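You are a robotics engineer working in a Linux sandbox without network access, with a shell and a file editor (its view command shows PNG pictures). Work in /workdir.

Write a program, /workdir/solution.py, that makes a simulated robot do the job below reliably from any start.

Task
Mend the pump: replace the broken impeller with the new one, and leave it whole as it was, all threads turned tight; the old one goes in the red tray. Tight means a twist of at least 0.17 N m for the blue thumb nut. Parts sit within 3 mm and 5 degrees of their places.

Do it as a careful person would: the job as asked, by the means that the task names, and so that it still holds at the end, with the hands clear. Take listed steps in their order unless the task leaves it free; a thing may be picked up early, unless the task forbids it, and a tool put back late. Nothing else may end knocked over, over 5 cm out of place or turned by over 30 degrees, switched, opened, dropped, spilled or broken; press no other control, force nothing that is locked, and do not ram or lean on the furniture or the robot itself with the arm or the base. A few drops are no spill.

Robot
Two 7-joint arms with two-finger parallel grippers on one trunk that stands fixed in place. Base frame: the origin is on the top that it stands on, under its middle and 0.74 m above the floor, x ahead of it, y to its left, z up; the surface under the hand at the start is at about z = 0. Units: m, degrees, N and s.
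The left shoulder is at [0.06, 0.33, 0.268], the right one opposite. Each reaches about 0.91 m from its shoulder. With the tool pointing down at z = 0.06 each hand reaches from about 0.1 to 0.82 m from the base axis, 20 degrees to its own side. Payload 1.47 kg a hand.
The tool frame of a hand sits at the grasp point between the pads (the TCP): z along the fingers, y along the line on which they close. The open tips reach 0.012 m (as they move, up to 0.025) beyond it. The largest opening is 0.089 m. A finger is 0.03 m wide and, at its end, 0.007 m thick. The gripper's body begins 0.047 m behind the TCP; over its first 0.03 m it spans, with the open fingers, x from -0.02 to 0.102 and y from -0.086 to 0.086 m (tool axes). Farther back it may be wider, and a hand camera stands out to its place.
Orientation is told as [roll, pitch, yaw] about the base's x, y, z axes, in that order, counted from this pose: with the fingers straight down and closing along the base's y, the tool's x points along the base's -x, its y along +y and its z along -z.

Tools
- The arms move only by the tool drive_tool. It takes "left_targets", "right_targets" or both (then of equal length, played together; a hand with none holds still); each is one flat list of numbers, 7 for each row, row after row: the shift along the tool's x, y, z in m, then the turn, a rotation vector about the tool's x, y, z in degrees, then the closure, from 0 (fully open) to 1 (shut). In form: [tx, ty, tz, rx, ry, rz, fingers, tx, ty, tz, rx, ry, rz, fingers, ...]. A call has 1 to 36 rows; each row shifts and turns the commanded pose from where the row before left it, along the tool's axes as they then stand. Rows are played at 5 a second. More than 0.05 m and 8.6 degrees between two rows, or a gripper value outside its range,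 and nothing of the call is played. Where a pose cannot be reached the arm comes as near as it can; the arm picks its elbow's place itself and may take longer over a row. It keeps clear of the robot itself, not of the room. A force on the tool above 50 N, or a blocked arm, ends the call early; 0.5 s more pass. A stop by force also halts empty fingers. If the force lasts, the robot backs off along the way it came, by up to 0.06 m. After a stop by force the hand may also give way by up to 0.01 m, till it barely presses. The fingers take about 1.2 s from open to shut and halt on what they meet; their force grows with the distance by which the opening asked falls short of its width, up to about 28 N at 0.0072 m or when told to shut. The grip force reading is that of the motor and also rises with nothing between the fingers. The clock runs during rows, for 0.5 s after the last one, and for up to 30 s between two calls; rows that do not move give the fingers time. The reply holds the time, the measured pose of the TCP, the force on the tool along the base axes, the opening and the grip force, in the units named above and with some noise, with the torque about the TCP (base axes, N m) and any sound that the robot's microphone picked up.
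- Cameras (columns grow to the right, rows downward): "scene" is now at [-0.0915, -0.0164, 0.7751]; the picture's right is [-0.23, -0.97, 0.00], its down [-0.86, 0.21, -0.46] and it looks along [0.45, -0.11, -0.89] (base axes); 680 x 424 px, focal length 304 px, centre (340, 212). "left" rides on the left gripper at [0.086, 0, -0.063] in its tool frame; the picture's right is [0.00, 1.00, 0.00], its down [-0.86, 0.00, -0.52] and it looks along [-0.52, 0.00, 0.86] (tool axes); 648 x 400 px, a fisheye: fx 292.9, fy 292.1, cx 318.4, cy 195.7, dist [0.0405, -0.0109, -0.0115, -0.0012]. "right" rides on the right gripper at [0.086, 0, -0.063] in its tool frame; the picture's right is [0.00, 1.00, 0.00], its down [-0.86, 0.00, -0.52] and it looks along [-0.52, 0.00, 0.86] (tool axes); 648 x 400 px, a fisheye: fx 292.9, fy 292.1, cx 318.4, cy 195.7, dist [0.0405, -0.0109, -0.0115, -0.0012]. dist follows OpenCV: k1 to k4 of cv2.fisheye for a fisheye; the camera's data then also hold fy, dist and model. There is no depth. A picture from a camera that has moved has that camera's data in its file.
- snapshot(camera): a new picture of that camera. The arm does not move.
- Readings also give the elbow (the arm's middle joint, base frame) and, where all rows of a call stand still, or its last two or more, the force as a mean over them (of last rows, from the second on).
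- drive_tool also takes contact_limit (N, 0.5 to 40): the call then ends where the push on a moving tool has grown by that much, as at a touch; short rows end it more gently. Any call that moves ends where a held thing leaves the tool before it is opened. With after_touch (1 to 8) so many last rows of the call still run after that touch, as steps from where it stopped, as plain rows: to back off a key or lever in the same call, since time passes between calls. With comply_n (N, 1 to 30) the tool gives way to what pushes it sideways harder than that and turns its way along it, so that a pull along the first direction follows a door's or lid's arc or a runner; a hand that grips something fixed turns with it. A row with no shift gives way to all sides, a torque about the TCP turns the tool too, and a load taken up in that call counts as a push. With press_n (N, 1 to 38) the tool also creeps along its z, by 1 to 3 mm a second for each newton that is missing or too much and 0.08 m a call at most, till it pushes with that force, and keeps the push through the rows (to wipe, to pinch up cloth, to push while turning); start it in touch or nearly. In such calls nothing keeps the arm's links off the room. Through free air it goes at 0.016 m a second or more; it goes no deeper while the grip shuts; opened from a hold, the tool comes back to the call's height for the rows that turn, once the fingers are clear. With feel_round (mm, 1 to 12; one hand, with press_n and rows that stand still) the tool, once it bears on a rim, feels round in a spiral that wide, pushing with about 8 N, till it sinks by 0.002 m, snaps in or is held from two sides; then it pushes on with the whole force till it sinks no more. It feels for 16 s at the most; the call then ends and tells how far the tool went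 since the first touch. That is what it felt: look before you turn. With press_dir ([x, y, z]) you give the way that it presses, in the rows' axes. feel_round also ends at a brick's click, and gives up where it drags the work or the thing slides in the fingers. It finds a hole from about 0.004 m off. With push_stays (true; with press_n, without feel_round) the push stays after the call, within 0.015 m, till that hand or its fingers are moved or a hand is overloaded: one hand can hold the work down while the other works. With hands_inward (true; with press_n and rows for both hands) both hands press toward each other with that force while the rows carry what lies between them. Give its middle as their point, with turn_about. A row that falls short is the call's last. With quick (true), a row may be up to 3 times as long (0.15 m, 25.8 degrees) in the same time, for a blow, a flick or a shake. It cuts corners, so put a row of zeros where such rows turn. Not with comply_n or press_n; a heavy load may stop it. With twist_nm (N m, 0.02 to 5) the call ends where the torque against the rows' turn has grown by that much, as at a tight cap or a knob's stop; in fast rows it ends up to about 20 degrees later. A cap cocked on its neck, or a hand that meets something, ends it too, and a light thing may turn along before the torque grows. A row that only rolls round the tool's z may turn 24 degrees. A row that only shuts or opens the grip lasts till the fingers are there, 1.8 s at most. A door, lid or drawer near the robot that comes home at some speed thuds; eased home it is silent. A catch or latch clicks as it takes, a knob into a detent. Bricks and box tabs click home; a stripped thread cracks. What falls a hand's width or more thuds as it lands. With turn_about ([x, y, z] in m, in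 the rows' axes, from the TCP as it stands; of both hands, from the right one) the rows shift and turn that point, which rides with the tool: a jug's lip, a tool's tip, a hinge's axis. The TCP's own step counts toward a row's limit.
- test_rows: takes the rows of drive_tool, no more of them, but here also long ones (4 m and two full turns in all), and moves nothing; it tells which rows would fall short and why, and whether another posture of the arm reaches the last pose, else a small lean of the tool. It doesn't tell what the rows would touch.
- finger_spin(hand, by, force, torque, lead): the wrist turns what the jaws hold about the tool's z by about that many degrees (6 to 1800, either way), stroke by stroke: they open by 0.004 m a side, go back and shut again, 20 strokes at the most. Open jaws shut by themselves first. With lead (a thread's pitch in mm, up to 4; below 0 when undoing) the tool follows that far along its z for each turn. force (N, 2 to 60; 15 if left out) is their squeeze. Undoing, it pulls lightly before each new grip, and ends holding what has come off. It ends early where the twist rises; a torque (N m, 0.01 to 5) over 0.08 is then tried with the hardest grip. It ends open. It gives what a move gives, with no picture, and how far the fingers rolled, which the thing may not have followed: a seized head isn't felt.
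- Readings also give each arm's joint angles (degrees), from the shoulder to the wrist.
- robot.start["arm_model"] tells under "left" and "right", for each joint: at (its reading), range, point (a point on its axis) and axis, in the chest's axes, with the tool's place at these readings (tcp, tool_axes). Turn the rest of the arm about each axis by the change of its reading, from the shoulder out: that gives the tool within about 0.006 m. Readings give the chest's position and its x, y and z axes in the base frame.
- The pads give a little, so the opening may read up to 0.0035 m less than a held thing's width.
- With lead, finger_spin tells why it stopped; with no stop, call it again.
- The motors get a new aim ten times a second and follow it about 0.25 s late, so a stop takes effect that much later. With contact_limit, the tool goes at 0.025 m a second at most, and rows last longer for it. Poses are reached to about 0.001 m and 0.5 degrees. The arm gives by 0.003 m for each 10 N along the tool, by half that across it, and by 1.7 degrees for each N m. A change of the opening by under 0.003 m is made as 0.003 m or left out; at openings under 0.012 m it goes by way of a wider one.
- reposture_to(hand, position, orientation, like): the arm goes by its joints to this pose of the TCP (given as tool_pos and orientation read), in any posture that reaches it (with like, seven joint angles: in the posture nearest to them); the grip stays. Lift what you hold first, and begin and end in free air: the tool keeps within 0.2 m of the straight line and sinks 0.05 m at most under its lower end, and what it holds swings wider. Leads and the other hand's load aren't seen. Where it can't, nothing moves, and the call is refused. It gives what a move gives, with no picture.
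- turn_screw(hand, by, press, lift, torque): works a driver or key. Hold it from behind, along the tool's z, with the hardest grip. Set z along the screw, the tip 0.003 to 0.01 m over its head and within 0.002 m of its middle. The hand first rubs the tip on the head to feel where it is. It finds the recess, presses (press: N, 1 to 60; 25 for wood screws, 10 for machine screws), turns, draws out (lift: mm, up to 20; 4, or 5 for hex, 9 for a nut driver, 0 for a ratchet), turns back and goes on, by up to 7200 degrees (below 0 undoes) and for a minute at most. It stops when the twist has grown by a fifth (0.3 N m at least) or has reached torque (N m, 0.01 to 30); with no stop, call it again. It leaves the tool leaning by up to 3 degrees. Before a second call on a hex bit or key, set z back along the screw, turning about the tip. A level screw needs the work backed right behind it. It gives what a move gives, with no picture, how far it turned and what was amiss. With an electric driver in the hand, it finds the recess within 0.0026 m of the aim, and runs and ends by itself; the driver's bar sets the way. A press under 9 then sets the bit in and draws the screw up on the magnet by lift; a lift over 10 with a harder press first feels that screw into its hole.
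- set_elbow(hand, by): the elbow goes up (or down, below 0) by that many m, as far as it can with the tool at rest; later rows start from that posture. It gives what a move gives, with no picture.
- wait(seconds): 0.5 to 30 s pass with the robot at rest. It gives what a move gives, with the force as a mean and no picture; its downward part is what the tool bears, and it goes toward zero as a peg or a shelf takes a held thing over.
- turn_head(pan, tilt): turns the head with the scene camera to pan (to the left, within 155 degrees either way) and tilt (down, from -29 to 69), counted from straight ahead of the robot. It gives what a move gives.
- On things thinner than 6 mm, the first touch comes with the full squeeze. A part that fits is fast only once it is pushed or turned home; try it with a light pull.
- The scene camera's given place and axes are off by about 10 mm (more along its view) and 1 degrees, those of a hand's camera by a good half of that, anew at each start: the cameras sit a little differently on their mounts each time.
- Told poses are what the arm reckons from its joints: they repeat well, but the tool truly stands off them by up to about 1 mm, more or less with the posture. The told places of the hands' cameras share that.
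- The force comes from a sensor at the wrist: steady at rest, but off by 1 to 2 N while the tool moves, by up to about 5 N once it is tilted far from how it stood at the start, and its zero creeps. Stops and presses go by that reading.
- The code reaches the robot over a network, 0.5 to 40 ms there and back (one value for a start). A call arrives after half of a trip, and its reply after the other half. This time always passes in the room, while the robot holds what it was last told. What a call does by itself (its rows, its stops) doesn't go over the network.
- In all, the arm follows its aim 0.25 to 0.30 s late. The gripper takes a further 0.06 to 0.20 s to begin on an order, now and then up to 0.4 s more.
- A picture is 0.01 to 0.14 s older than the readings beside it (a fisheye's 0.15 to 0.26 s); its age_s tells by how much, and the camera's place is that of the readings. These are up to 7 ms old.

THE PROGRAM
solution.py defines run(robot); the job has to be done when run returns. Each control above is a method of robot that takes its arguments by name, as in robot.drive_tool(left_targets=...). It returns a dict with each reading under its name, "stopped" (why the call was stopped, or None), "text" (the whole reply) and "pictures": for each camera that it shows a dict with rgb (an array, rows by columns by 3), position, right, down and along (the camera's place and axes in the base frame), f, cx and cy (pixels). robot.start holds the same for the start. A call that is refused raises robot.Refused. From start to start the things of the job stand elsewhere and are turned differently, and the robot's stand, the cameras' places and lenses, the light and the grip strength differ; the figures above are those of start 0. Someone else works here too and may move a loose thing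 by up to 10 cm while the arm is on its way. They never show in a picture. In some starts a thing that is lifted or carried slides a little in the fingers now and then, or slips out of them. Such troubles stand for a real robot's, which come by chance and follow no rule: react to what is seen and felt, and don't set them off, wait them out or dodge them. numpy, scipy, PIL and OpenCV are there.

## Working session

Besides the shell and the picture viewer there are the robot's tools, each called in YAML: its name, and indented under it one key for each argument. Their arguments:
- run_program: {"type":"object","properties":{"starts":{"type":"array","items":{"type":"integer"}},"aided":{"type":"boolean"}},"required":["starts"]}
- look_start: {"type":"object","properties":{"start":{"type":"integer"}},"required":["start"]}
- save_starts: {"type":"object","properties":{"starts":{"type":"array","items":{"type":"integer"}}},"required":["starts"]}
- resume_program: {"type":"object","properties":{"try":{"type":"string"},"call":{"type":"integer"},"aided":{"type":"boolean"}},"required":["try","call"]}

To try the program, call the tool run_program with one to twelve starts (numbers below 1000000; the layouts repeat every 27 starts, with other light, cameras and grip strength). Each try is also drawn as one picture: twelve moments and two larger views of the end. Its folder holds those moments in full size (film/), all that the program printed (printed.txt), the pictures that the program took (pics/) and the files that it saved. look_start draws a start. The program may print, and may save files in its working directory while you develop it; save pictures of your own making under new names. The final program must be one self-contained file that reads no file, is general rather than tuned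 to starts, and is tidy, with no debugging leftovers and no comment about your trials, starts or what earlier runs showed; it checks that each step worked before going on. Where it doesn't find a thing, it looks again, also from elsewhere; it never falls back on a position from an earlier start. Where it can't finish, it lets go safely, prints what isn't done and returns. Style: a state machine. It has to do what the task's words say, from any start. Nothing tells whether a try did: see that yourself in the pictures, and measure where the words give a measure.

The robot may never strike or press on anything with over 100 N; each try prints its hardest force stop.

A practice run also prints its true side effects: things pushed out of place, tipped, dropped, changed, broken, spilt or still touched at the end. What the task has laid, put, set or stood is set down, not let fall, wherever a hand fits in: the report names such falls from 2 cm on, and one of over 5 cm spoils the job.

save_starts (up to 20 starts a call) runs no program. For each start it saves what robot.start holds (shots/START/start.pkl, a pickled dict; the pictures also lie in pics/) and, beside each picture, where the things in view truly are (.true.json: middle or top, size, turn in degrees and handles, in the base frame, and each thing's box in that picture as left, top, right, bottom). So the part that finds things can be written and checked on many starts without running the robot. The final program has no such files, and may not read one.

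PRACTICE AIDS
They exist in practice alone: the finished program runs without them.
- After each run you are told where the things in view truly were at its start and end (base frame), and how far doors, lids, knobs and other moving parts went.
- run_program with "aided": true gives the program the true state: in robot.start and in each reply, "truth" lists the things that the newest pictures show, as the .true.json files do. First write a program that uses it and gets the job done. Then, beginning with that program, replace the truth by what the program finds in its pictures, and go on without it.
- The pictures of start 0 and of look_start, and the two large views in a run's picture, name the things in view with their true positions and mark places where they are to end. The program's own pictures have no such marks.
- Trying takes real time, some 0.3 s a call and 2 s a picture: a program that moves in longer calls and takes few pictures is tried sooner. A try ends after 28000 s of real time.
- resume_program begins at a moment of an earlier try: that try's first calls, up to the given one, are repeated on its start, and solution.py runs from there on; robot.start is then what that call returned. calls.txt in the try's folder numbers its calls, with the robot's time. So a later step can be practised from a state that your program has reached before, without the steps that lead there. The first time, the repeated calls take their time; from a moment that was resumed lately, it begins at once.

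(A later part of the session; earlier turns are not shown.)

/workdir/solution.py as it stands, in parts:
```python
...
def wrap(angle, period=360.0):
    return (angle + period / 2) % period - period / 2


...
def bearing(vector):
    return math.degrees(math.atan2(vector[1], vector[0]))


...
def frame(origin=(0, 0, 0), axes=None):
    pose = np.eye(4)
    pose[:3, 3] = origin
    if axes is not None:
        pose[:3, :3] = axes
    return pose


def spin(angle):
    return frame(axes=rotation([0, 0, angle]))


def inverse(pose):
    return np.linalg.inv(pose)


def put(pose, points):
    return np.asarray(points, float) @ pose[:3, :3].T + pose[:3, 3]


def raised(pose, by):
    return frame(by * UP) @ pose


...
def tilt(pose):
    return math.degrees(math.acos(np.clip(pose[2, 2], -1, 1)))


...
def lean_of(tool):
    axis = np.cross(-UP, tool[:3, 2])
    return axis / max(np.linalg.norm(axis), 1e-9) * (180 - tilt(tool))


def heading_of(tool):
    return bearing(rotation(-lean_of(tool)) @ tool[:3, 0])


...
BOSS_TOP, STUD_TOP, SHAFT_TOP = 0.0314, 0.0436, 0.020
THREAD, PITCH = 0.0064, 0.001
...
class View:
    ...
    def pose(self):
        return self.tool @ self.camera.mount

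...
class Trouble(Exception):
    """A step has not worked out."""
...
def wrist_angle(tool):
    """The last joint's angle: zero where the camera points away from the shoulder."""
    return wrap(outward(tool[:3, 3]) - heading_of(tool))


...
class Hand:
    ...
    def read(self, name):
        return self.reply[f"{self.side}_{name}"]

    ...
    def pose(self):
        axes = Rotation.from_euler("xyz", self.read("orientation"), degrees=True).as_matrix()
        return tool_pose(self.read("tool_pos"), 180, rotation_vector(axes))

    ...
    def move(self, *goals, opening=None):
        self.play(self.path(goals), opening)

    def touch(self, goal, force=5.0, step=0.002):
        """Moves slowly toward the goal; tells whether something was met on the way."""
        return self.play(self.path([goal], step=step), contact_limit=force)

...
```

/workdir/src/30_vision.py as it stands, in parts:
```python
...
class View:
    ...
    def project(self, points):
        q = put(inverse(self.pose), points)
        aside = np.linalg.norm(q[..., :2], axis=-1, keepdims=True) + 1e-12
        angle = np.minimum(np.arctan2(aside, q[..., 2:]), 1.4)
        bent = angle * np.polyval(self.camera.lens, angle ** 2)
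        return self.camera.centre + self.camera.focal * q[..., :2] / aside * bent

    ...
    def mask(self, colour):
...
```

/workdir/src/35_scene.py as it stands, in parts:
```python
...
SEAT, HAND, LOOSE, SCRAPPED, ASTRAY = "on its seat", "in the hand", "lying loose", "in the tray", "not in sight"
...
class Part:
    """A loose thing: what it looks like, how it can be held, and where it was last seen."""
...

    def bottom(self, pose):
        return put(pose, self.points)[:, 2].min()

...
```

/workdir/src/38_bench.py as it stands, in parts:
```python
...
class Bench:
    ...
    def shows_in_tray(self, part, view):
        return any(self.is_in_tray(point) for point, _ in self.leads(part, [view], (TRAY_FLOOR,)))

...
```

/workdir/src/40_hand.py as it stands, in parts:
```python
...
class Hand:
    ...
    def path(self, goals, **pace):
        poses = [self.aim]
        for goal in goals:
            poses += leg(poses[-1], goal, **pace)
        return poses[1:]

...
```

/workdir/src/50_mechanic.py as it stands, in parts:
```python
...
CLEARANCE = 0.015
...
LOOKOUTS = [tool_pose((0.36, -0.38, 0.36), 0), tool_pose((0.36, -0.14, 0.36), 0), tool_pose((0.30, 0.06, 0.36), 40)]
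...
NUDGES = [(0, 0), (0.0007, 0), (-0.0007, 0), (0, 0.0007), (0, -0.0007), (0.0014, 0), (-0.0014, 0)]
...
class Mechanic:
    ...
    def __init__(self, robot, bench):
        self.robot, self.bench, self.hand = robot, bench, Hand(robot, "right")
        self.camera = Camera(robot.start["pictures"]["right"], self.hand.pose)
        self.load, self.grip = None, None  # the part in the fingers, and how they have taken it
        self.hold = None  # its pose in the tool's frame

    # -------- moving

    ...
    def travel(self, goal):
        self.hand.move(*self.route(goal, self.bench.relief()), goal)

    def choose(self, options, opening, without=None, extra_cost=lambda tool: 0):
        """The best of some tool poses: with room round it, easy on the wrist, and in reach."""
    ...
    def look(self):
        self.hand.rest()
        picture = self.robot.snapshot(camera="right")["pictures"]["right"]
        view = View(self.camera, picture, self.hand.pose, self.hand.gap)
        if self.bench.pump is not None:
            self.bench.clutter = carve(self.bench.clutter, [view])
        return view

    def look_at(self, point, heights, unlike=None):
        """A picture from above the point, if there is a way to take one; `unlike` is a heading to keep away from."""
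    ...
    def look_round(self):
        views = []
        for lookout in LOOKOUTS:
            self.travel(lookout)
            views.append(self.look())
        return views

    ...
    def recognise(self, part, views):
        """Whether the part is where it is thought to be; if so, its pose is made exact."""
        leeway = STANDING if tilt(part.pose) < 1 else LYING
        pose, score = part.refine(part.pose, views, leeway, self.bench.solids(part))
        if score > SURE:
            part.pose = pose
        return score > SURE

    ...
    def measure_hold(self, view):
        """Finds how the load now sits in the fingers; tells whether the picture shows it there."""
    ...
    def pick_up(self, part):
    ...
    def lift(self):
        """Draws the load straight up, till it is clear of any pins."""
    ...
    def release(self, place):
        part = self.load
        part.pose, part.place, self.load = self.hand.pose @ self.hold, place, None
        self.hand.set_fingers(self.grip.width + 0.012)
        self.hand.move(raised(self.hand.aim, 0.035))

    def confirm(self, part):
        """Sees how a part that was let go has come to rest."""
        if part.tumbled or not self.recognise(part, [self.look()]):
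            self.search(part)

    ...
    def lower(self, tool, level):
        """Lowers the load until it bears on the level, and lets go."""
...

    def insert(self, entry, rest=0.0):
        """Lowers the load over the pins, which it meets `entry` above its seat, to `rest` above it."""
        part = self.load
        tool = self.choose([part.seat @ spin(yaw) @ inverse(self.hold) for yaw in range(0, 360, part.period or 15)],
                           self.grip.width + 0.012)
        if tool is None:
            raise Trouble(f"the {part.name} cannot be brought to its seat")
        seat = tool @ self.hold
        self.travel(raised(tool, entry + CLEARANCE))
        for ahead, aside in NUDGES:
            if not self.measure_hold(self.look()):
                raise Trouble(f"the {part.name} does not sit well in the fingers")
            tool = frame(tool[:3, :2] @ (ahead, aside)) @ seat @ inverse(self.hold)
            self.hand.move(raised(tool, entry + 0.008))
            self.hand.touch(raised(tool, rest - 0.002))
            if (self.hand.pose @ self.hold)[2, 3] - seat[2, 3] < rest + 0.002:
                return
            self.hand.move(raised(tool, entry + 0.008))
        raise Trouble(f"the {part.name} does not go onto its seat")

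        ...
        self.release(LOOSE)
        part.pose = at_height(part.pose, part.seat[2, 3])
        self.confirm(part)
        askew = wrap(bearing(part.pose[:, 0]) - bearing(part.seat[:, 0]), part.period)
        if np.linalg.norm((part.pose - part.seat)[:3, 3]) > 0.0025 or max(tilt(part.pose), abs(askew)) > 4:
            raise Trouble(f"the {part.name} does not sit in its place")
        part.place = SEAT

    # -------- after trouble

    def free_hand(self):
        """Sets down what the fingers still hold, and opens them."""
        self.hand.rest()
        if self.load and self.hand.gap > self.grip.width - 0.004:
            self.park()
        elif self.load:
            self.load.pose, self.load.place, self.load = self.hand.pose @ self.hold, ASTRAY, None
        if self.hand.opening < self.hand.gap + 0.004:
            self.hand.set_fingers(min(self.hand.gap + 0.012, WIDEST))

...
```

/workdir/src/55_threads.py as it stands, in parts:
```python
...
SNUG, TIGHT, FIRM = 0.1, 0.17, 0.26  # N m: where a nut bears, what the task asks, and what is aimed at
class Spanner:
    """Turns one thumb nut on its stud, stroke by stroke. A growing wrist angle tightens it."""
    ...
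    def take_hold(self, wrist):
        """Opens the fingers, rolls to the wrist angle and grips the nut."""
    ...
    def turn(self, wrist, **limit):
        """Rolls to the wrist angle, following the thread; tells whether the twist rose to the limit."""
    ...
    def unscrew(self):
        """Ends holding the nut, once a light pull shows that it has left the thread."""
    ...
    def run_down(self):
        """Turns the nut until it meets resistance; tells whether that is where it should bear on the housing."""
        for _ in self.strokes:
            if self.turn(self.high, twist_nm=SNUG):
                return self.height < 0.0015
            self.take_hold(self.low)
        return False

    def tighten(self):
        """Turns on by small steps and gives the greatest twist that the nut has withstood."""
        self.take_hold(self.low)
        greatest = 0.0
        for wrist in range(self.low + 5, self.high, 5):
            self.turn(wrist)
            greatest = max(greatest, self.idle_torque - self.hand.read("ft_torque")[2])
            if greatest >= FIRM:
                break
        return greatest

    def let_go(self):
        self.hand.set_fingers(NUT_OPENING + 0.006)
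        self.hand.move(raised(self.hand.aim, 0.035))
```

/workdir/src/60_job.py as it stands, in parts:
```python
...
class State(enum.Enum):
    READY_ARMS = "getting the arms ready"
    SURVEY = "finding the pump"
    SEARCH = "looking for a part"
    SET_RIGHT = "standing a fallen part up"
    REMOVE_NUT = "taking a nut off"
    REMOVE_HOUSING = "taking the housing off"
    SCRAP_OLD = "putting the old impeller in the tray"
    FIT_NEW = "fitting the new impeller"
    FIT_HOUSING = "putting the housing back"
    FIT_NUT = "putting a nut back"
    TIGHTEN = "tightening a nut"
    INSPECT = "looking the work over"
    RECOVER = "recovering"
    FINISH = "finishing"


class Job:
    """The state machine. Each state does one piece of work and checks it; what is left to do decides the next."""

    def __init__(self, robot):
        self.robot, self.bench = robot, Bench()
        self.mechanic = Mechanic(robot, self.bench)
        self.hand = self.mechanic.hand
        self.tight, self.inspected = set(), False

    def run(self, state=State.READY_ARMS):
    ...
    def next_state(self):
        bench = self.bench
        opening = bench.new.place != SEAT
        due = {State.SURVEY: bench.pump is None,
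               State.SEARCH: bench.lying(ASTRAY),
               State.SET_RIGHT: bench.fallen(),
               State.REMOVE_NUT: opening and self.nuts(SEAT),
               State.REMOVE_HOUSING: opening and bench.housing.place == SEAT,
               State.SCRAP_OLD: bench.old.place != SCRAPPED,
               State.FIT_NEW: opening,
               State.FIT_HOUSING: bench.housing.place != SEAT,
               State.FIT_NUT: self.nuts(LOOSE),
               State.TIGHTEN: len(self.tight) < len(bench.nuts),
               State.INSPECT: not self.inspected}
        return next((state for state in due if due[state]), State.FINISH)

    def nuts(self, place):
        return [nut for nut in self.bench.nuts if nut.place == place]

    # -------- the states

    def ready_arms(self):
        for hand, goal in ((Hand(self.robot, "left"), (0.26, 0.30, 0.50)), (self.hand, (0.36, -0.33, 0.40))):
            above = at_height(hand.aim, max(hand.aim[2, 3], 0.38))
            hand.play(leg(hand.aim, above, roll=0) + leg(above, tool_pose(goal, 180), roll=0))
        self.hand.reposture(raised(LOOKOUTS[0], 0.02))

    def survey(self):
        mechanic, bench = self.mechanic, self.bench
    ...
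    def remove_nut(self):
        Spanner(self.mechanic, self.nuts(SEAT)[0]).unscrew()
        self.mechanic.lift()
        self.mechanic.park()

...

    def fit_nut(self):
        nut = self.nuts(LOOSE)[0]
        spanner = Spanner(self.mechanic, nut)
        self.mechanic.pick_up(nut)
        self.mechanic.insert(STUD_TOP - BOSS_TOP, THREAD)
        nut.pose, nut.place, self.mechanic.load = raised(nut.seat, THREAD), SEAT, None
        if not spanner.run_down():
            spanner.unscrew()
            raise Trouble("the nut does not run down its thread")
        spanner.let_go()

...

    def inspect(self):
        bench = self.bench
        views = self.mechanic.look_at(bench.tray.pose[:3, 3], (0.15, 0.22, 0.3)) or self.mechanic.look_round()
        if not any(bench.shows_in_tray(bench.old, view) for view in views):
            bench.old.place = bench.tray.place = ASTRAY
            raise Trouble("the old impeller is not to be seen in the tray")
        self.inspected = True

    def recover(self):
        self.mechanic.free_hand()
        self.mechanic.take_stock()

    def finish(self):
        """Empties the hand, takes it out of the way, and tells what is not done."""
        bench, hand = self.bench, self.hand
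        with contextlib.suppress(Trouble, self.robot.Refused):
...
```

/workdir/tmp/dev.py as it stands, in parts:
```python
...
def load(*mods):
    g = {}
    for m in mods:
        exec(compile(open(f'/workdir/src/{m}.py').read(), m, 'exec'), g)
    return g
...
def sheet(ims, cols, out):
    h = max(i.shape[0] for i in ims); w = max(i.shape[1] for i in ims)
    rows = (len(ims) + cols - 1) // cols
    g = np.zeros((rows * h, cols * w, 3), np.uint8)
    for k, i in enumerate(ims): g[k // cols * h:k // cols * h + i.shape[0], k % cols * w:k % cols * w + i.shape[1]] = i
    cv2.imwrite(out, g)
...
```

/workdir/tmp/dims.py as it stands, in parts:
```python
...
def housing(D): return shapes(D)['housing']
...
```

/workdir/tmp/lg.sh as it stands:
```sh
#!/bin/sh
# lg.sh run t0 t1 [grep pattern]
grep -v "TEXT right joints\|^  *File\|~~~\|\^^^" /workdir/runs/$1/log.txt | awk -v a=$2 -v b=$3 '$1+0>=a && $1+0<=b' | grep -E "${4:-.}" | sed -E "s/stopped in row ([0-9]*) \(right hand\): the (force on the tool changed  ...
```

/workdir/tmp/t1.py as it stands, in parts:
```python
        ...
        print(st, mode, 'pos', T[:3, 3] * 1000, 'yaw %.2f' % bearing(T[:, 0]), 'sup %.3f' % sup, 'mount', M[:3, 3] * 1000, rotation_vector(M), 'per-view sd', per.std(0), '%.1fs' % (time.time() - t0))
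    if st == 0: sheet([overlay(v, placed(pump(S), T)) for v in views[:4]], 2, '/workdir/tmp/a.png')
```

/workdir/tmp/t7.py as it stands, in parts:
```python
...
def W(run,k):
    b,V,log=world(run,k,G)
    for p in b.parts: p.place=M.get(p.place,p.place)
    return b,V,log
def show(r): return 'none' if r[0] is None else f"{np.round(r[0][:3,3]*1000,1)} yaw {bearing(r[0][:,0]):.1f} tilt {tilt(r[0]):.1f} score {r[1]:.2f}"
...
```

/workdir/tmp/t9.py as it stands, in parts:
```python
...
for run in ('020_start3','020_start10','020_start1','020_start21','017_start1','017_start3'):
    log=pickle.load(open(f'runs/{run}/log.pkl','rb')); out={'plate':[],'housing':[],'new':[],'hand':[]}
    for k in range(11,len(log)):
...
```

```bash
cd /workdir && python3 - <<'E'
def sub(p, *pairs):
    s=open(p).read()
    for a,b in pairs:
        assert s.count(a)==1,(p,a,s.count(a))
        s=s.replace(a,b)
    open(p,'w').write(s)
sub('src/35_scene.py',('''    def bottom(self''','''    def sits_at(self, pose):
        askew = wrap(bearing(self.pose[:, 0]) - bearing(pose[:, 0]), self.period) if self.period else 0
        return np.linalg.norm((self.pose - pose)[:3, 3]) < 0.0025 and max(tilt(self.pose), abs(askew)) < 4

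    def bottom(self'''))
s=open('src/50_mechanic.py').read()
a=s.index('    def insert(self'); b=s.index('    # -------- after trouble')
s=s[:a]+'''    def insert(self, seat, entry):
        """Lowers the load over the pins, which it meets `entry` above the seat; gives the pose that it has come to."""
        part = self.load
        tool = self.choose([seat @ spin(yaw) @ inverse(self.hold) for yaw in range(0, 360, part.period or 15)],
                           self.grip.width + 0.012)
        if tool is None:
            raise Trouble(f"the {part.name} cannot be brought to its seat")
        seat = tool @ self.hold
        self.travel(raised(tool, entry + CLEARANCE))
        for ahead, aside in NUDGES:
            if not self.measure_hold(self.look()):
                raise Trouble(f"the {part.name} does not sit well in the fingers")
            tool = frame(tool[:3, :2] @ (ahead, aside)) @ seat @ inverse(self.hold)
            self.hand.move(raised(tool, entry + 0.008))
            self.hand.touch(raised(tool, -0.002))
            if self.hand.pose[2, 3] < tool[2, 3] + 0.002:
                return seat
            self.hand.move(raised(tool, entry + 0.008))
        raise Trouble(f"the {part.name} does not go onto its seat")

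    def fit_on_pins(self, pin_top, rest=0.0):
        """Puts the load on its pins, where it comes to rest that far above its seat, and sees that it has."""
        part = self.load
        seat = self.insert(raised(part.seat, rest), pin_top - rest)
        self.release(LOOSE)
        part.pose = seat
        self.confirm(part)
        if not part.sits_at(seat):
            raise Trouble(f"the {part.name} does not sit in its place")
        part.pose, part.place = seat, SEAT

'''+s[b:]
open('src/50_mechanic.py','w').write(s)
sub('src/50_mechanic.py',
("if self.hand.opening < self.hand.gap + 0.004:","if self.hand.opening < self.hand.gap - 0.002:"),
('''        views = []
        for lookout in LOOKOUTS:
            self.travel(lookout)
''','''        """Pictures of the whole table, from other places than the last time."""
        views, (shift, roll) = [], next(self.rounds)
        for lookout in LOOKOUTS:
            self.travel(frame(shift) @ lookout @ spin(roll))
'''),
('''        self.hold = None  # its pose in the tool's frame
''','''        self.hold = None  # its pose in the tool's frame
        self.rounds = itertools.cycle([((0, 0, 0), 0), ((-0.07, 0, 0), -45), ((-0.03, -0.05, 0), 45)])
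'''))
sub('src/55_threads.py',
('''        """Turns the nut until it meets resistance; tells whether that is where it should bear on the housing."""
        for _ in self.strokes:
            if self.turn(self.high, twist_nm=SNUG):
                return self.height < 0.0015
            self.take_hold(self.low)
''','''        """Turns the nut until it meets resistance; tells whether that is where it should bear on the housing."""
        for _ in self.strokes:
            self.take_hold(self.low)
            if self.turn(self.high, twist_nm=SNUG):
                return self.height < 0.0015
'''))
s=open('src/60_job.py').read()
a=s.index('    def fit_nut(self'); b=s.index('    def tighten(self')
s=s[:a]+'''    def place_nut(self):
        self.mechanic.pick_up(self.nuts(LOOSE)[0])
        self.mechanic.fit_on_pins(STUD_TOP - BOSS_TOP, rest=THREAD)

    def run_down(self):
        nut = self.raised_nuts()[0]
        spanner = Spanner(self.mechanic, nut)
        if not spanner.run_down():
            spanner.unscrew()
            raise Trouble("the nut does not run down its thread")
        nut.pose = nut.seat
        spanner.let_go()

'''+s[b:]
a=s.index('    def inspect(self'); b=s.index('    def recover(self')
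s=s[:a]+'''    def inspect(self):
        mechanic, bench = self.mechanic, self.bench
        views = mechanic.look_at(bench.tray.pose[:3, 3], (0.15, 0.22, 0.3)) or mechanic.look_round()
        if not any(bench.shows_in_tray(bench.old, view) for view in views):
            bench.old.place = bench.tray.place = ASTRAY
            raise Trouble("the old impeller is not to be seen in the tray")
        views = mechanic.look_at(bench.pump[:3, 3], (0.12, 0.2))
        views += mechanic.look_at(bench.pump[:3, 3], (0.12, 0.2), unlike=heading_of(self.hand.aim))
        for part in (bench.housing, *bench.nuts):
            if not (views and mechanic.recognise(part, views) and part.sits_at(part.seat)):
                raise Trouble(f"the {part.name} does not sit in its place")
            part.pose = part.seat
        self.inspected = True

'''+s[b:]
open('src/60_job.py','w').write(s)
sub('src/60_job.py',
('''    FIT_NUT = "putting a nut back"
''','''    PLACE_NUT = "putting a nut on its stud"
    RUN_DOWN = "screwing a nut down"
'''),
('''               State.FIT_NUT: self.nuts(LOOSE),
''','''               State.RUN_DOWN: self.raised_nuts(),
               State.PLACE_NUT: self.nuts(LOOSE),
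'''),
('''    # -------- the states
''','''    def raised_nuts(self):
        return [nut for nut in self.nuts(SEAT) if nut.pose[2, 3] > nut.seat[2, 3] + 0.003]

    # -------- the states
'''),
('''        self.mechanic.lift()
''',''))
E
cat > src/90_debug.py <<'E'


# ================= DEV ONLY
import pickle, re, time, traceback, os
np.set_printoptions(precision=2, suppress=True, linewidth=250)
_log = open('log.txt', 'w'); _pics = []; _S = dict(t=0, truth={}, n=0, n0=0)
def L(*a):
    print(f"{_S['t']:6.1f}", *a, file=_log, flush=True)
def _mm(p): return np.round(np.asarray(p)[:3, 3] * 1000, 1).tolist() if np.ndim(p) == 2 else np.round(np.asarray(p) * 1000, 1).tolist()
def _P(p): return 'none' if p is None else f"{_mm(p)} yaw{bearing(p[:, 0]):.1f} tilt{tilt(p):.1f}"
def _T(p): return f"{_mm(p)} w{wrist_angle(p):.0f} lean{np.round(lean_of(p)[:2], 1).tolist()}"
class Spy:
    def __init__(s, r): s.r = r; s.start = r.start; s.Refused = r.Refused; s.n = _S['n0']
    def __getattr__(s, name):
        def call(**k):
            s.n += 1
            rep = getattr(s.r, name)(**k)
            _S['t'] = rep.get('time', _S['t']) or _S['t']; _S['n'] = s.n
            if name == 'snapshot':
                _S['pic'] = rep['pictures'].get('right'); _S['truth'] = rep.get('truth')
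            elif name == 'test_rows':
                if 'every row is in reach' not in rep['text']: L('   test_rows', rep['text'][:110].replace('\n', ' '))
            elif name != 'wait':
                o = {a: b for a, b in k.items() if 'targets' not in a and a not in ('position', 'orientation', 'like')}
                L(f"   #{s.n} {name[:5]}", len(k.get('right_targets', [])) // 7, o or '', _mm(rep['right_tool_pos']), rep['right_orientation'], 'F', rep['right_force'], 'Tz', rep['right_ft_torque'][2], 'gap', rep['right_finger_gap'], 'J', [round(rep['right_joint angles'][i]) for i in (2, 4, 6)], (rep['stopped'] or '')[:150], [l for l in rep['text'].split('\n') if 'sound' in l.lower()] or '')
                extra = [l for l in rep['text'].split('\n') if l.strip() and not re.match(r'(time|left_|right_|chest |head pan|truth|right joints|left joints)', l)]
                if extra and not rep['stopped']: L('      TEXT', ' | '.join(extra)[:400])
            return rep
        return call
def _wrap(cls, name, show):
    f = getattr(cls, name)
    def g(self, *a, **k):
        try: r = f(self, *a, **k)
        except Trouble as e:
            if cls is Job: L(f'!! {name}:', str(e)[:110])
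            raise
        t = show(self, a, r)
        if t is not None: L(name, t)
        return r
    setattr(cls, name, g)
def _truth(part, pose):
    t = _S['truth']
    if not t or pose is None: return ''
    t = t['things'] if isinstance(t, dict) else t
    key = {'nut': 'blue thumb nut', 'housing': 'pump housing', 'old impeller': 'broken impeller', 'new impeller': 'new impeller', 'tray': 'red tray'}[part.name]
    c = [o for o in t if o['name'] == key and 'centre' in o]
    if not c: return 'truth none'
    mid = put(pose, (-0.003 if key == 'pump housing' else 0, 0, part.height / 2))
    o = min(c, key=lambda o: np.linalg.norm(mid - o['centre']))
    return f"err{_mm(mid - o['centre'])} tt{o['tilt']} ty{o['yaw']:.0f}"
def _look(s, a, v):
    _pics.append(dict(pic=_S['pic'], tool=v.tool, gap=s.hand.gap, truth=_S['truth'], t=_S['t'], n=_S['n'], mount=s.camera.mount.copy(), table=s.camera.table, hold=s.hold if s.load else None, load=s.load and s.load.name,
                      pump=s.bench.pump, parts=[(p.pose, p.place) for p in s.bench.parts], clutter=s.bench.clutter.astype(np.float16)))
    return f'{len(_pics) - 1} {_T(v.tool)}'
_refine = Part.refine
def _ref(s, *a, **k):
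    r = _S['fit'] = _refine(s, *a, **k); return r
Part.refine = _ref
_wrap(Mechanic, 'look', _look)
_wrap(Mechanic, 'choose', lambda s, a, r: 'none' if r is None else _T(r))
_wrap(Mechanic, 'measure_pump', lambda s, a, r: _P(r[0]))
_wrap(Mechanic, 'measure_hold', lambda s, a, r: f"{s.load.name} {_S['fit'][1]:.2f} {_mm(s.hold)} tilt{tilt(s.hand.pose @ s.hold):.1f} yaw{bearing(s.hold[:, 0]):.1f} {_truth(s.load, s.hand.pose @ s.hold)}")
_wrap(Mechanic, 'recognise', lambda s, a, r: f"{a[0].name} n{len(a[1])} {_S['fit'][1]:.2f} {_P(_S['fit'][0])} {_truth(a[0], _S['fit'][0])}")
_wrap(Bench, 'locate', lambda s, a, r: f"{a[0].name} n{len(a[1])} {r[1]:.2f} {_P(r[0])} {_truth(a[0], r[0])}")
_wrap(View, 'is_bare', lambda s, a, r: None if r else 'NO')
_wrap(Mechanic, 'take', lambda s, a, r: f"{a[0].name} {_mm(s.hold)}")
_wrap(Mechanic, 'release', lambda s, a, r: a[0])
_wrap(Mechanic, 'insert', lambda s, a, r: 'ok')
_wrap(Spanner, 'tighten', lambda s, a, r: f'twist {r:.2f}')
_wrap(Spanner, 'run_down', lambda s, a, r: f'{r} height {s.height * 1000:.1f} sweep {s.low} {s.high}')
_states = []
def _plain(o): return {k: v for k, v in vars(o).items() if isinstance(v, (np.ndarray, float, int, str, bool, type(None)))}
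def _trans(s, a, r):
    m = s.mechanic
    _states.append(pickle.dumps(dict(t=_S['t'], state=r.name, cam=_plain(m.camera), bench=_plain(s.bench), parts=[_plain(p) for p in s.bench.parts], hand=_plain(s.hand), n=_S['n'], tight=[s.bench.nuts.index(n) for n in s.tight])))
    return f"-> {r.name} call {_S['n']}"
_wrap(Job, 'next_state', _trans)
for _st in State: _wrap(Job, _st.name.lower(), lambda s, a, r: None)
def _restore(robot):
    best = None
    for f in open('/workdir/resume.txt').read().split():
        for b in pickle.load(open(f'/workdir/runs/{f}/states.pkl', 'rb')):
            d = pickle.loads(b); miss = abs(d['t'] - robot.start['time']) + 100 * np.linalg.norm(d['hand']['aim'][:3, 3] - robot.start['right_tool_pos'])
            if best is None or miss < best[0]: best = (miss, d)
    d = best[1]; print('resumed', d['state'], round(best[0], 2)); _S['n0'] = d['n'] + 1
    robot.start['pictures'] = robot.snapshot(camera='right')['pictures']
    job = Job(Spy(robot)); m = job.mechanic
    for o, v in [(m.camera, d['cam']), (job.bench, d['bench']), (job.hand, d['hand'])]: vars(o).update(v)
    for p, v in zip(job.bench.parts, d['parts']): vars(p).update({k: v[k] for k in ('pose', 'place', 'seat')})
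    job.tight = {job.bench.nuts[i] for i in d['tight']}
    return job, State[d['state']]
def run(robot):
    try:
        job, state = _restore(robot) if robot.start['time'] > 1 else (Job(Spy(robot)), State.READY_ARMS)
        globals().get('_experiment', lambda job, state: job.run(state))(job, state)
    except Exception:
        L(traceback.format_exc()); print('EXC at', _S['t'], traceback.format_exc()[-110:])
    print('end', _S['t'])
    pickle.dump(_pics, open('log.pkl', 'wb')); pickle.dump(_states, open('states.pkl', 'wb'))
E
sed -i 's/Each state does one piece/Each state does one piece/' src/60_job.py; ./build.sh; python3 -m pyflakes solution.py 2>/dev/null | head; df -h /workdir | tail -1; du -sh runs
```

```text
1559 solution.py
/dev/vda        252G  2.3G   79G   3% /
736M	runs
```

run_program:
  starts: [1,3,10,21]
  aided: true

```text
start 1: the program ran to its end; ended at 855 s after 626 calls; force stops 0; side effects: none; picture: runs/021_start1/film.png
truly, at the start (base frame, m): new impeller middle [0.206, -0.24, 0.012], turned 46.0 degrees; pump housing middle [0.26, 0.053, 0.103], turned -90.0 degrees; blue thumb nut middle [0.26, -0.003, 0.113], turned -90.0 degrees; blue thumb nut middle [0.303, 0.081, 0.113], turned -90.0 degrees; blue thumb nut middle [0.217, 0.08, 0.113], turned -90.0 degrees; broken impeller middle [0.26, 0.05, 0.086], turned -90.0 degrees; red tray inside top [0.247, -0.373, 0.004], turned -72.0 degrees; pump leaflet middle [0.465, -0.267, 0.133], turned -93.0 degrees; red tray middle [0.247, -0.373, 0.013], turned -72.0 degrees
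truly, at the end (base frame, m): new impeller middle [0.259, 0.05, 0.086], turned 90.0 degrees; pump housing middle [0.43, 0.041, 0.029], turned -104.0 degrees; blue thumb nut middle [0.256, -0.097, 0.008], turned -39.0 degrees; blue thumb nut middle [0.372, 0.147, 0.008], turned -99.0 degrees; blue thumb nut middle [0.288, 0.198, 0.008], turned -88.0 degrees; broken impeller middle [0.245, -0.373, 0.016], turned 157.0 degrees; red tray inside top [0.247, -0.373, 0.004], turned -72.0 degrees; pump leaflet middle [0.465, -0.267, 0.133], turned -93.0 degrees; red tray middle [0.247, -0.373, 0.013], turned -72.0 degrees
While fitting the new impeller: the new impeller does not sit in its place
While standing a fallen part up: the new impeller is not where it was seen
While looking for a part: the tray is not to be found
While looking for a part: the tray is not to be found
While standing a fallen part up: there is no room to take hold of the new impeller
While looking for a part: the tray is not to be found
Not done: a nut is lying loose, not on its seat; a nut is lying loose, not on its seat; a nut is lying loose, not on its seat; a housing is lying loose, not on its seat; a new impeller is lying loose, not on its seat; 3 nuts are not tightened.
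end 855.3

start 3: the program ran to its end; ended at 953 s after 501 calls; force stops 0; side effects: none; picture: runs/021_start3/film.png
truly, at the start (base frame, m): new impeller middle [0.261, -0.184, 0.012], turned -11.0 degrees; pump housing middle [0.147, -0.062, 0.103], turned -45.0 degrees; blue thumb nut middle [0.186, -0.101, 0.113], turned -45.0 degrees; blue thumb nut middle [0.158, -0.011, 0.113], turned -45.0 degrees; blue thumb nut middle [0.096, -0.073, 0.113], turned -45.0 degrees; broken impeller middle [0.148, -0.064, 0.086], turned -45.0 degrees; red tray inside top [0.36, -0.446, 0.004], turned -58.0 degrees; pump leaflet middle [0.487, -0.081, 0.133], turned -56.0 degrees; red tray middle [0.36, -0.446, 0.013], turned -58.0 degrees
truly, at the end (base frame, m): new impeller middle [0.148, -0.064, 0.086], turned 45.0 degrees; pump housing middle [0.284, 0.153, 0.029], turned -30.0 degrees; blue thumb nut middle [0.287, -0.118, 0.008], turned -2.0 degrees; blue thumb nut middle [0.197, 0.078, 0.008], turned -13.0 degrees; blue thumb nut middle [0.233, 0.041, 0.008], turned -83.0 degrees; broken impeller middle [0.358, -0.449, 0.016], turned -104.0 degrees; red tray inside top [0.36, -0.446, 0.004], turned -58.0 degrees; pump leaflet middle [0.487, -0.081, 0.133], turned -56.0 degrees
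While fitting the new impeller: the new impeller does not sit in its place
While looking for a part: the tray is not to be found
While standing a fallen part up: there is no room to take hold of the new impeller
While standing a fallen part up: there is no room to take hold of the new impeller
While standing a fallen part up: there is no room to take hold of the new impeller
While looking for a part: the tray is not to be found
While looking for a part: the tray is not to be found
Not done: a nut is lying loose, not on its seat; a nut is lying loose, not on its seat; a nut is lying loose, not on its seat; a housing is lying loose, not on its seat; a new impeller is lying loose, not on its seat; 3 nuts are not tightened.
end 952.7

start 10: the program ran to its end; ended at 1112 s after 1424 calls; force stops 0; side effects: none; picture: runs/021_start10/film.png
truly, at the start (base frame, m): new impeller middle [0.143, -0.219, 0.012], turned 12.0 degrees; pump housing middle [0.21, -0.047, 0.103], turned -90.0 degrees; blue thumb nut middle [0.21, -0.103, 0.113], turned -90.0 degrees; blue thumb nut middle [0.253, -0.02, 0.113], turned -90.0 degrees; blue thumb nut middle [0.167, -0.02, 0.113], turned -90.0 degrees; broken impeller middle [0.21, -0.05, 0.086], turned -90.0 degrees; red tray inside top [0.023, -0.156, 0.004], turned -87.0 degrees; pump leaflet middle [0.506, -0.205, 0.133], turned -101.0 degrees
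truly, at the end (base frame, m): new impeller middle [0.21, -0.05, 0.086], turned 91.0 degrees; pump housing middle [0.354, -0.049, 0.029], turned -166.0 degrees; blue thumb nut middle [0.269, -0.188, 0.008], turned -72.0 degrees; blue thumb nut middle [0.325, 0.047, 0.008], turned -91.0 degrees; blue thumb nut middle [0.191, 0.098, 0.008], turned -58.0 degrees; broken impeller middle [0.024, -0.156, 0.016], turned -67.0 degrees; red tray inside top [0.023, -0.156, 0.004], turned -87.0 degrees; pump leaflet middle [0.506, -0.205, 0.133], turned -101.0 degrees
While fitting the new impeller: the new impeller does not sit in its place
While looking for a part: the tray is not to be found
While looking for a part: the tray is not to be found
While looking for a part: the tray is not to be found
While looking for a part: the tray is not to be found
While looking for a part: the tray is not to be found
While looking for a part: the tray is not to be found
While looking for a part: the tray is not to be found
While looking for a part: the tray is not to be found
While standing a fallen part up: there is no room to take hold of the new impeller
Not done: a nut is lying loose, not on its seat; a nut is lying loose, not on its seat; a nut is lying loose, not on its seat; a housing is lying loose, not on its seat; a new impeller is lying loose, not on its seat; 3 nuts are not tightened.
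end 1111.7

start 21: the program ran to its end; ended at 226 s after 152 calls; force stops 0; side effects: none; picture: runs/021_start21/film.png
truly, at the start (base frame, m): new impeller middle [0.116, -0.073, 0.012], turned -103.0 degrees; pump housing middle [0.21, -0.047, 0.103], turned -90.0 degrees; blue thumb nut middle [0.21, -0.103, 0.113], turned -90.0 degrees; blue thumb nut middle [0.253, -0.02, 0.113], turned -90.0 degrees; blue thumb nut middle [0.167, -0.02, 0.113], turned -90.0 degrees; red tray inside top [0.177, -0.367, 0.004], turned 82.0 degrees; pump leaflet middle [0.484, -0.17, 0.133], turned -100.0 degrees; red tray middle [0.177, -0.367, 0.013], turned 82.0 degrees
truly, at the end (base frame, m): new impeller middle [0.116, -0.073, 0.012], turned -103.0 degrees; pump housing middle [0.21, -0.047, 0.103], turned -90.0 degrees; blue thumb nut middle [0.21, -0.103, 0.113], turned -90.0 degrees; blue thumb nut middle [0.253, -0.02, 0.113], turned -90.0 degrees; blue thumb nut middle [0.167, -0.02, 0.113], turned -90.0 degrees; red tray inside top [0.177, -0.367, 0.004], turned 82.0 degrees; pump leaflet middle [0.484, -0.17, 0.133], turned -100.0 degrees
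While standing a fallen part up: there is no room to take hold of the new impeller
While standing a fallen part up: there is no room to take hold of the new impeller
While standing a fallen part up: there is no room to take hold of the new impeller
While standing a fallen part up: there is no room to take hold of the new impeller
While standing a fallen part up: there is no room to take hold of the new impeller
While standing a fallen part up: the arm falls short of its aim
While standing a fallen part up: there is no room to take hold of the new impeller
While standing a fallen part up: there is no room to take hold of the new impeller
While standing a fallen part up: there is no room to take hold of the new impeller
While standing a fallen part up: there is no room to take hold of the new impeller
Not done: a old impeller is on its seat, not in the tray; a new impeller is lying loose, not on its seat; 3 nuts are not tightened.
end 225.5
```

```bash
cd /workdir; for s in 1 3 10; do echo == $s; tmp/lg.sh 021_start$s 0 700 'recog|locate|measure_hold|!!|is_bare' | grep -v " nut " | head -24; done; echo == 21; tmp/lg.sh 021_start21 0 70 'recog|locate|!!|measure'
```

```text
== 1
 42.1 locate new impeller n11 0.86 [205.8,-239.7,1.0] yaw46.2 tilt0.0 err[-0.2,0.3,0.5] tt0 ty46
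 42.1 locate tray n11 0.82 [247.4,-373.0,0.5] yaw107.1 tilt0.0 truth none
 354.7 measure_hold housing 0.78 [0.4,-0.0,60.4] tilt0.2 yaw164.8 err[0.1,0.2,-0.3] tt0 ty-105
 360.9 recognise housing n1 0.80 [429.2,38.7,-0.2] yaw-104.5 tilt0.0 err[-0.0,0.6,0.0] tt0 ty-104
 379.7 recognise tray n1 0.71 [246.8,-373.0,0.9] yaw107.4 tilt0.0 err[-0.2,-0.0,0.4] tt0 ty-72
 391.8 recognise new impeller n1 0.87 [206.3,-240.2,0.8] yaw45.6 tilt0.0 err[0.3,-0.2,0.3] tt0 ty46
 396.0 recognise new impeller n2 0.88 [206.3,-240.2,0.7] yaw45.4 tilt0.0 err[0.3,-0.2,0.2] tt0 ty46
 402.2 recognise new impeller n1 0.82 [206.4,-240.4,0.3] yaw45.6 tilt0.0 err[0.4,-0.4,-0.2] tt0 ty46
 408.8 measure_hold new impeller 0.84 [7.4,-0.0,31.2] tilt0.2 yaw-0.2 err[0.2,-0.0,0.4] tt0 ty90
 416.8 recognise new impeller n1 0.00 [259.5,50.2,74.6] yaw90.1 tilt0.0 err[0.5,0.2,0.1] tt0 ty90
 423.8 locate new impeller n2 0.72 [259.7,49.9,73.7] yaw-18.5 tilt14.4 err[0.3,2.7,-1.2] tt0 ty90
 423.8 !! fit_new: the new impeller does not sit in its place
 454.1 recognise housing n3 0.82 [429.2,38.0,-0.2] yaw-104.4 tilt0.0 err[-0.0,-0.1,-0.0] tt0 ty-104
 454.1 recognise new impeller n3 0.00 [259.0,48.8,72.1] yaw-13.7 tilt14.1 err[0.2,1.6,-2.8] tt0 ty90
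 454.1 recognise tray n3 0.00 [247.1,-374.1,0.4] yaw107.1 tilt0.0 truth none
 472.4 locate new impeller n2 0.77 [259.5,50.4,74.6] yaw2.9 tilt12.6 err[0.3,2.9,-0.2] tt0 ty90
 500.1 locate tray n2 0.00 none 
 504.5 locate tray n3 0.00 none 
 508.9 locate tray n4 0.62 [244.8,-364.9,0.9] yaw106.2 tilt0.0 err[-2.2,8.1,0.4] tt0 ty-72
 517.5 recognise new impeller n1 0.61 [262.6,50.5,70.4] yaw-2.6 tilt14.2 err[2.0,2.8,-4.5] tt0 ty90
 522.6 recognise new impeller n2 0.61 [262.3,51.0,71.3] yaw-3.5 tilt11.6 err[2.1,3.0,-3.4] tt0 ty90
 527.1 !! set_right: the new impeller is not where it was seen
 541.6 recognise housing n3 0.61 [429.4,38.8,-0.2] yaw-104.3 tilt0.0 err[0.1,0.7,0.0] tt0 ty-104
 541.6 recognise tray n3 0.00 [245.5,-367.4,0.8] yaw107.0 tilt0.0 truth none
== 3
 44.4 locate new impeller n11 0.89 [261.2,-184.4,0.3] yaw79.4 tilt0.0 err[0.2,-0.4,-0.2] tt0 ty-11
 44.4 locate tray n11 0.83 [360.5,-447.1,-0.4] yaw122.1 tilt0.0 truth none
 364.6 measure_hold housing 0.75 [-0.1,0.0,60.5] tilt0.1 yaw104.5 err[-0.7,-0.1,0.2] tt0 ty-30
 370.4 recognise housing n1 0.77 [287.0,151.2,-0.3] yaw-30.3 tilt0.0 err[0.4,-0.3,-0.1] tt0 ty-30
 386.8 recognise tray n1 0.69 [359.9,-447.1,0.4] yaw122.1 tilt0.0 err[-0.1,-1.1,-0.1] tt0 ty-58
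 399.2 recognise new impeller n1 0.88 [260.9,-184.4,-0.2] yaw79.5 tilt0.0 err[-0.1,-0.4,-0.7] tt0 ty-11
 403.3 recognise new impeller n2 0.87 [261.5,-184.3,0.5] yaw79.2 tilt0.0 err[0.5,-0.3,-0.0] tt0 ty-11
 408.3 recognise new impeller n1 0.85 [261.5,-184.7,0.2] yaw79.0 tilt0.0 err[0.5,-0.7,-0.3] tt0 ty-11
 414.5 measure_hold new impeller 0.83 [1.4,0.0,29.3] tilt0.5 yaw-0.2 err[0.4,-0.0,0.8] tt0 ty45
 422.4 recognise new impeller n1 0.61 [143.8,-61.4,74.1] yaw145.4 tilt0.0 err[-4.2,2.6,-0.4] tt0 ty45
 422.4 !! fit_new: the new impeller does not sit in its place
 436.0 recognise housing n3 0.86 [287.0,150.9,-0.4] yaw-30.3 tilt0.0 err[0.4,-0.6,-0.2] tt0 ty-30
 436.0 recognise new impeller n3 0.75 [144.7,-61.1,74.0] yaw142.3 tilt0.0 err[-3.3,2.9,-0.5] tt0 ty45
 436.0 recognise tray n3 0.00 [360.5,-446.5,0.6] yaw121.9 tilt0.0 truth none
 447.4 locate tray n2 0.00 none 
 450.8 locate tray n3 0.00 none 
 454.4 locate tray n4 0.48 [358.3,-439.8,11.2] yaw121.0 tilt0.0 err[-1.7,6.2,10.7] tt0 ty-58
 461.0 locate tray n5 0.48 [358.3,-439.8,11.2] yaw121.0 tilt0.0 err[-1.7,6.2,10.7] tt0 ty-58
 468.2 locate tray n6 0.48 [358.3,-439.8,11.2] yaw121.0 tilt0.0 err[-1.7,6.2,10.7] tt0 ty-58
 484.9 locate tray n9 0.48 [358.3,-439.8,11.2] yaw121.0 tilt0.0 truth none
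 484.9 !! search: the tray is not to be found
 502.7 recognise housing n3 0.65 [286.9,151.0,-0.3] yaw-30.2 tilt0.0 err[0.3,-0.4,-0.1] tt0 ty-30
 502.7 recognise new impeller n3 0.00 [146.4,-62.0,74.1] yaw140.8 tilt0.0 err[-1.6,2.0,-0.4] tt0 ty45
 513.0 locate new impeller n2 0.53 [95.9,-13.0,16.3] yaw-126.3 tilt91.5 err[-61.2,58.0,-70.0] tt0 ty45
== 10
 43.0 locate new impeller n11 0.89 [143.4,-218.2,0.7] yaw12.1 tilt0.0 err[0.4,0.8,0.2] tt0 ty12
 43.0 locate tray n11 0.75 [22.9,-156.3,-0.2] yaw93.8 tilt0.0 err[-0.1,-0.3,-0.7] tt0 ty-87
 358.8 measure_hold housing 0.73 [-0.4,-0.2,60.4] tilt0.2 yaw-165.1 err[0.1,0.6,0.6] tt0 ty-165
 365.0 recognise housing n1 0.78 [351.2,-49.9,-0.0] yaw-165.6 tilt0.0 err[0.1,-0.2,0.2] tt0 ty-166
 379.6 recognise tray n1 0.67 [23.1,-155.8,0.4] yaw93.3 tilt0.0 err[0.1,0.2,-0.1] tt0 ty-87
 392.3 recognise new impeller n1 0.89 [143.4,-218.7,0.4] yaw12.0 tilt0.0 err[0.4,0.3,-0.1] tt0 ty12
 396.6 recognise new impeller n2 0.87 [143.4,-218.7,0.4] yaw12.0 tilt0.0 err[0.4,0.3,-0.1] tt0 ty12
 401.3 recognise new impeller n1 0.84 [143.5,-218.5,0.7] yaw12.0 tilt0.0 err[0.5,0.5,0.2] tt0 ty12
 408.4 measure_hold new impeller 0.83 [9.6,-0.0,31.7] tilt0.3 yaw-0.3 err[0.4,-0.7,0.6] tt0 ty90
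 413.4 measure_hold new impeller 0.83 [9.6,-0.0,31.7] tilt0.1 yaw-0.3 err[-0.3,-0.6,0.6] tt0 ty90
 418.2 measure_hold new impeller 0.83 [9.6,-0.0,31.7] tilt0.1 yaw-0.4 err[0.2,0.1,0.1] tt0 ty90
 423.0 measure_hold new impeller 0.84 [9.6,-0.0,31.7] tilt0.1 yaw-0.4 err[0.2,-0.1,0.7] tt0 ty90
 427.6 measure_hold new impeller 0.83 [9.6,-0.0,31.7] tilt0.2 yaw-0.4 err[0.1,-0.1,0.2] tt0 ty90
 432.4 measure_hold new impeller 0.84 [9.6,-0.0,31.6] tilt0.1 yaw-0.4 err[-0.4,-0.0,0.2] tt0 ty90
 437.1 measure_hold new impeller 0.83 [9.5,0.0,31.7] tilt0.1 yaw-0.5 err[0.2,-0.1,0.6] tt0 ty90
 444.7 recognise new impeller n1 0.52 [204.8,-50.9,74.0] yaw91.9 tilt0.0 err[-5.2,-0.9,-0.5] tt0 ty91
 451.5 locate new impeller n2 0.64 [208.9,-48.0,73.5] yaw13.8 tilt7.1 err[-0.5,3.3,-1.1] tt0 ty91
 451.5 !! fit_new: the new impeller does not sit in its place
 486.0 recognise housing n3 0.81 [351.4,-50.1,-0.3] yaw-165.5 tilt0.0 err[0.3,-0.3,-0.1] tt0 ty-166
 486.0 recognise new impeller n3 0.00 [209.6,-50.3,72.3] yaw10.4 tilt12.6 err[-0.1,2.2,-2.5] tt0 ty91
 486.0 recognise tray n3 0.00 [23.6,-156.0,-0.6] yaw93.2 tilt0.0 truth none
 496.0 locate new impeller n2 0.69 [211.2,-49.7,75.3] yaw76.4 tilt22.0 err[4.9,2.4,-0.1] tt0 ty91
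 531.6 locate tray n2 0.00 none 
 535.1 locate tray n3 0.00 none 
== 21
 42.9 measure_pump [210.0,-49.8,74.0] yaw-90.0 tilt0.0
 42.9 locate new impeller n11 0.90 [116.2,-72.6,6.5] yaw-143.4 tilt177.0 err[0.7,0.7,-17.0] tt0 ty-103
 42.9 locate tray n11 0.83 [177.7,-366.9,0.9] yaw82.6 tilt0.0 err[0.7,0.1,0.4] tt0 ty82
 42.9 !! set_right: there is no room to take hold of the new impeller
```

```bash
cd /workdir && tmp/lg.sh 021_start10 402 445 '#|choose' ; cat > tmp/t8.py <<'E'
import sys; sys.path.insert(0,'tmp')
from t7 import *
ims=[]
for run,t in (('021_start1',416.8),('021_start3',422.4),('021_start10',444.7)):
    log=pickle.load(open(f'runs/{run}/log.pkl','rb')); k=int(np.argmin([abs(e['t']-t) for e in log]))
    b,V,log=W(run,k)
    for v in (V[k],V[k+1]):
        c=v.project(b.pump[:3,3]).astype(int); x,y=np.clip(c[0]-100,0,448),np.clip(c[1]-100,0,200)
        im=np.clip(v.rgb[...,::-1],0,255).astype(np.uint8); m=im.copy(); m[v.mask('pale')]=(0,160,160); m[v.mask('bright')]=(0,255,255)
        w=np.clip(128+(v.chroma-v.camera.table)[...,1]*1000,0,255).astype(np.uint8)[...,None].repeat(3,2)
        ims+=[i[y:y+200,x:x+200] for i in (im,m,w)]
    print(run,k)
sheet(ims,6,'tmp/a.png')
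E
python3 tmp/t8.py
```

```text
 403.6 #225 d1 [142.8,-218.3,33.7] [-0.1,-15.9,-168.3] F [-0.3,0.4,-0.2] Tz 0.02 gap 0.0422 J [-77,-60,69] 
 403.6 choose [209.8,-50.4,107.3] w-28 lean[-15.9,0.2]
 407.4 #227 d16 [211.7,-50.0,143.0] [0.0,-15.9,-90.8] F [-0.1,0.0,-0.6] Tz 0.0 gap 0.0422 J [-74,-50,20] 
 409.5 #230 d1 [211.5,-49.8,135.2] [0.0,-15.9,-90.9] F [-0.5,0.0,-0.7] Tz 0.03 gap 0.0422 J [-75,-51,20] 
 411.6 #231 d16 {c5.0} [210.5,-50.1,125.3] [-0.1,-15.8,-90.9] F [-1.0,0.3,-0.4] Tz 0.02 gap 0.0422 J [-76,-52,20] STOP8 as was asked; the commanded p
 412.4 #232 d1 [211.9,-50.3,135.3] [0.0,-15.8,-90.9] F [-0.1,0.2,-1.0] Tz 0.0 gap 0.0422 J [-75,-51,20] 
 414.6 #235 d1 [211.0,-48.6,135.2] [0.0,-15.8,-90.8] F [-0.2,0.2,-1.0] Tz 0.02 gap 0.0422 J [-75,-51,20] 
 416.4 #236 d16 {c5.0} [211.0,-49.9,126.5] [-0.2,-16.0,-90.8] F [-2.2,-1.1,0.1] Tz 0.02 gap 0.0422 J [-77,-51,20] STOP7 as was asked; the commanded p
 417.2 #237 d1 [211.5,-49.5,134.9] [0.0,-15.8,-90.9] F [0.1,0.0,-0.7] Tz 0.0 gap 0.0422 J [-75,-50,19] 
 419.3 #240 d1 [211.5,-51.0,135.6] [0.0,-15.8,-90.8] F [-0.1,0.4,-0.8] Tz 0.0 gap 0.0422 J [-75,-50,19] 
 421.2 #241 d16 {c5.0} [211.1,-50.8,126.6] [-0.1,-15.8,-90.8] F [-1.0,0.3,-0.1] Tz 0.01 gap 0.0422 J [-76,-51,19] STOP7 as was asked; the commanded p
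 421.9 #242 d1 [211.2,-50.6,135.6] [0.0,-15.8,-90.8] F [-0.4,0.4,-0.9] Tz 0.02 gap 0.0422 J [-75,-50,19] 
 424.2 #245 d1 [212.5,-50.2,135.2] [0.0,-15.8,-90.9] F [-0.1,0.1,-0.8] Tz 0.0 gap 0.0422 J [-75,-50,19] 
 425.8 #246 d15 {c5.0} [212.1,-49.7,127.5] [0.0,-15.9,-90.9] F [0.0,0.0,-0.2] Tz 0.01 gap 0.0422 J [-76,-51,19] STOP6 as was asked; the commanded p
 426.6 #247 d1 [212.0,-49.7,134.9] [0.0,-15.8,-90.9] F [0.0,0.0,-0.8] Tz 0.0 gap 0.0422 J [-75,-50,19] 
 428.7 #250 d1 [211.2,-49.6,135.4] [0.0,-15.8,-90.8] F [-0.2,-0.1,-1.0] Tz 0.01 gap 0.0422 J [-75,-50,19] 
 430.7 #251 d15 {c5.0} [210.5,-50.2,125.9] [0.0,-15.8,-90.9] F [-0.3,0.3,-0.9] Tz 0.01 gap 0.0422 J [-76,-50,19] STOP7 as was asked; the commanded p
 431.4 #252 d1 [210.4,-49.7,135.0] [0.0,-15.9,-90.8] F [-0.3,-0.2,-0.6] Tz 0.01 gap 0.0422 J [-75,-49,18] 
 433.6 #255 d1 [210.9,-48.6,134.9] [0.0,-15.8,-90.9] F [-0.1,0.1,-0.7] Tz 0.0 gap 0.0422 J [-75,-49,18] 
 435.4 #256 d16 {c5.0} [211.5,-48.1,127.5] [0.0,-15.8,-90.9] F [-0.1,0.0,0.1] Tz 0.02 gap 0.0422 J [-76,-50,18] STOP6 as was asked; the commanded p
 436.1 #257 d1 [211.3,-48.9,134.3] [0.0,-15.8,-90.8] F [-0.5,0.1,-1.0] Tz 0.02 gap 0.0422 J [-75,-49,18] 
 438.2 #260 d1 [211.3,-50.9,135.1] [0.0,-15.8,-90.8] F [-0.2,0.5,-0.8] Tz 0.01 gap 0.0422 J [-75,-49,18] 
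 441.8 #261 d15 {c5.0} [210.3,-51.2,108.9] [0.0,-15.8,-90.8] F [-0.9,0.7,-1.0] Tz 0.02 gap 0.0422 J [-79,-52,19] STOP15 as was asked; the commanded p
 442.9 #262 d1 [211.2,-51.4,109.3] [0.0,-15.8,-90.8] F [-0.1,0.4,-0.4] Tz 0.01 gap 0.0541 J [-79,-52,19] 
 443.7 #263 d1 [211.3,-50.9,144.3] [0.0,-15.7,-90.8] F [-0.3,0.1,-0.3] Tz 0.01 gap 0.0541 J [-73,-48,17] 
 444.7 choose [209.8,-49.9,220.0] w-28 lean[0.0,-0.0]
021_start1 25
021_start3 25
021_start10 31
```

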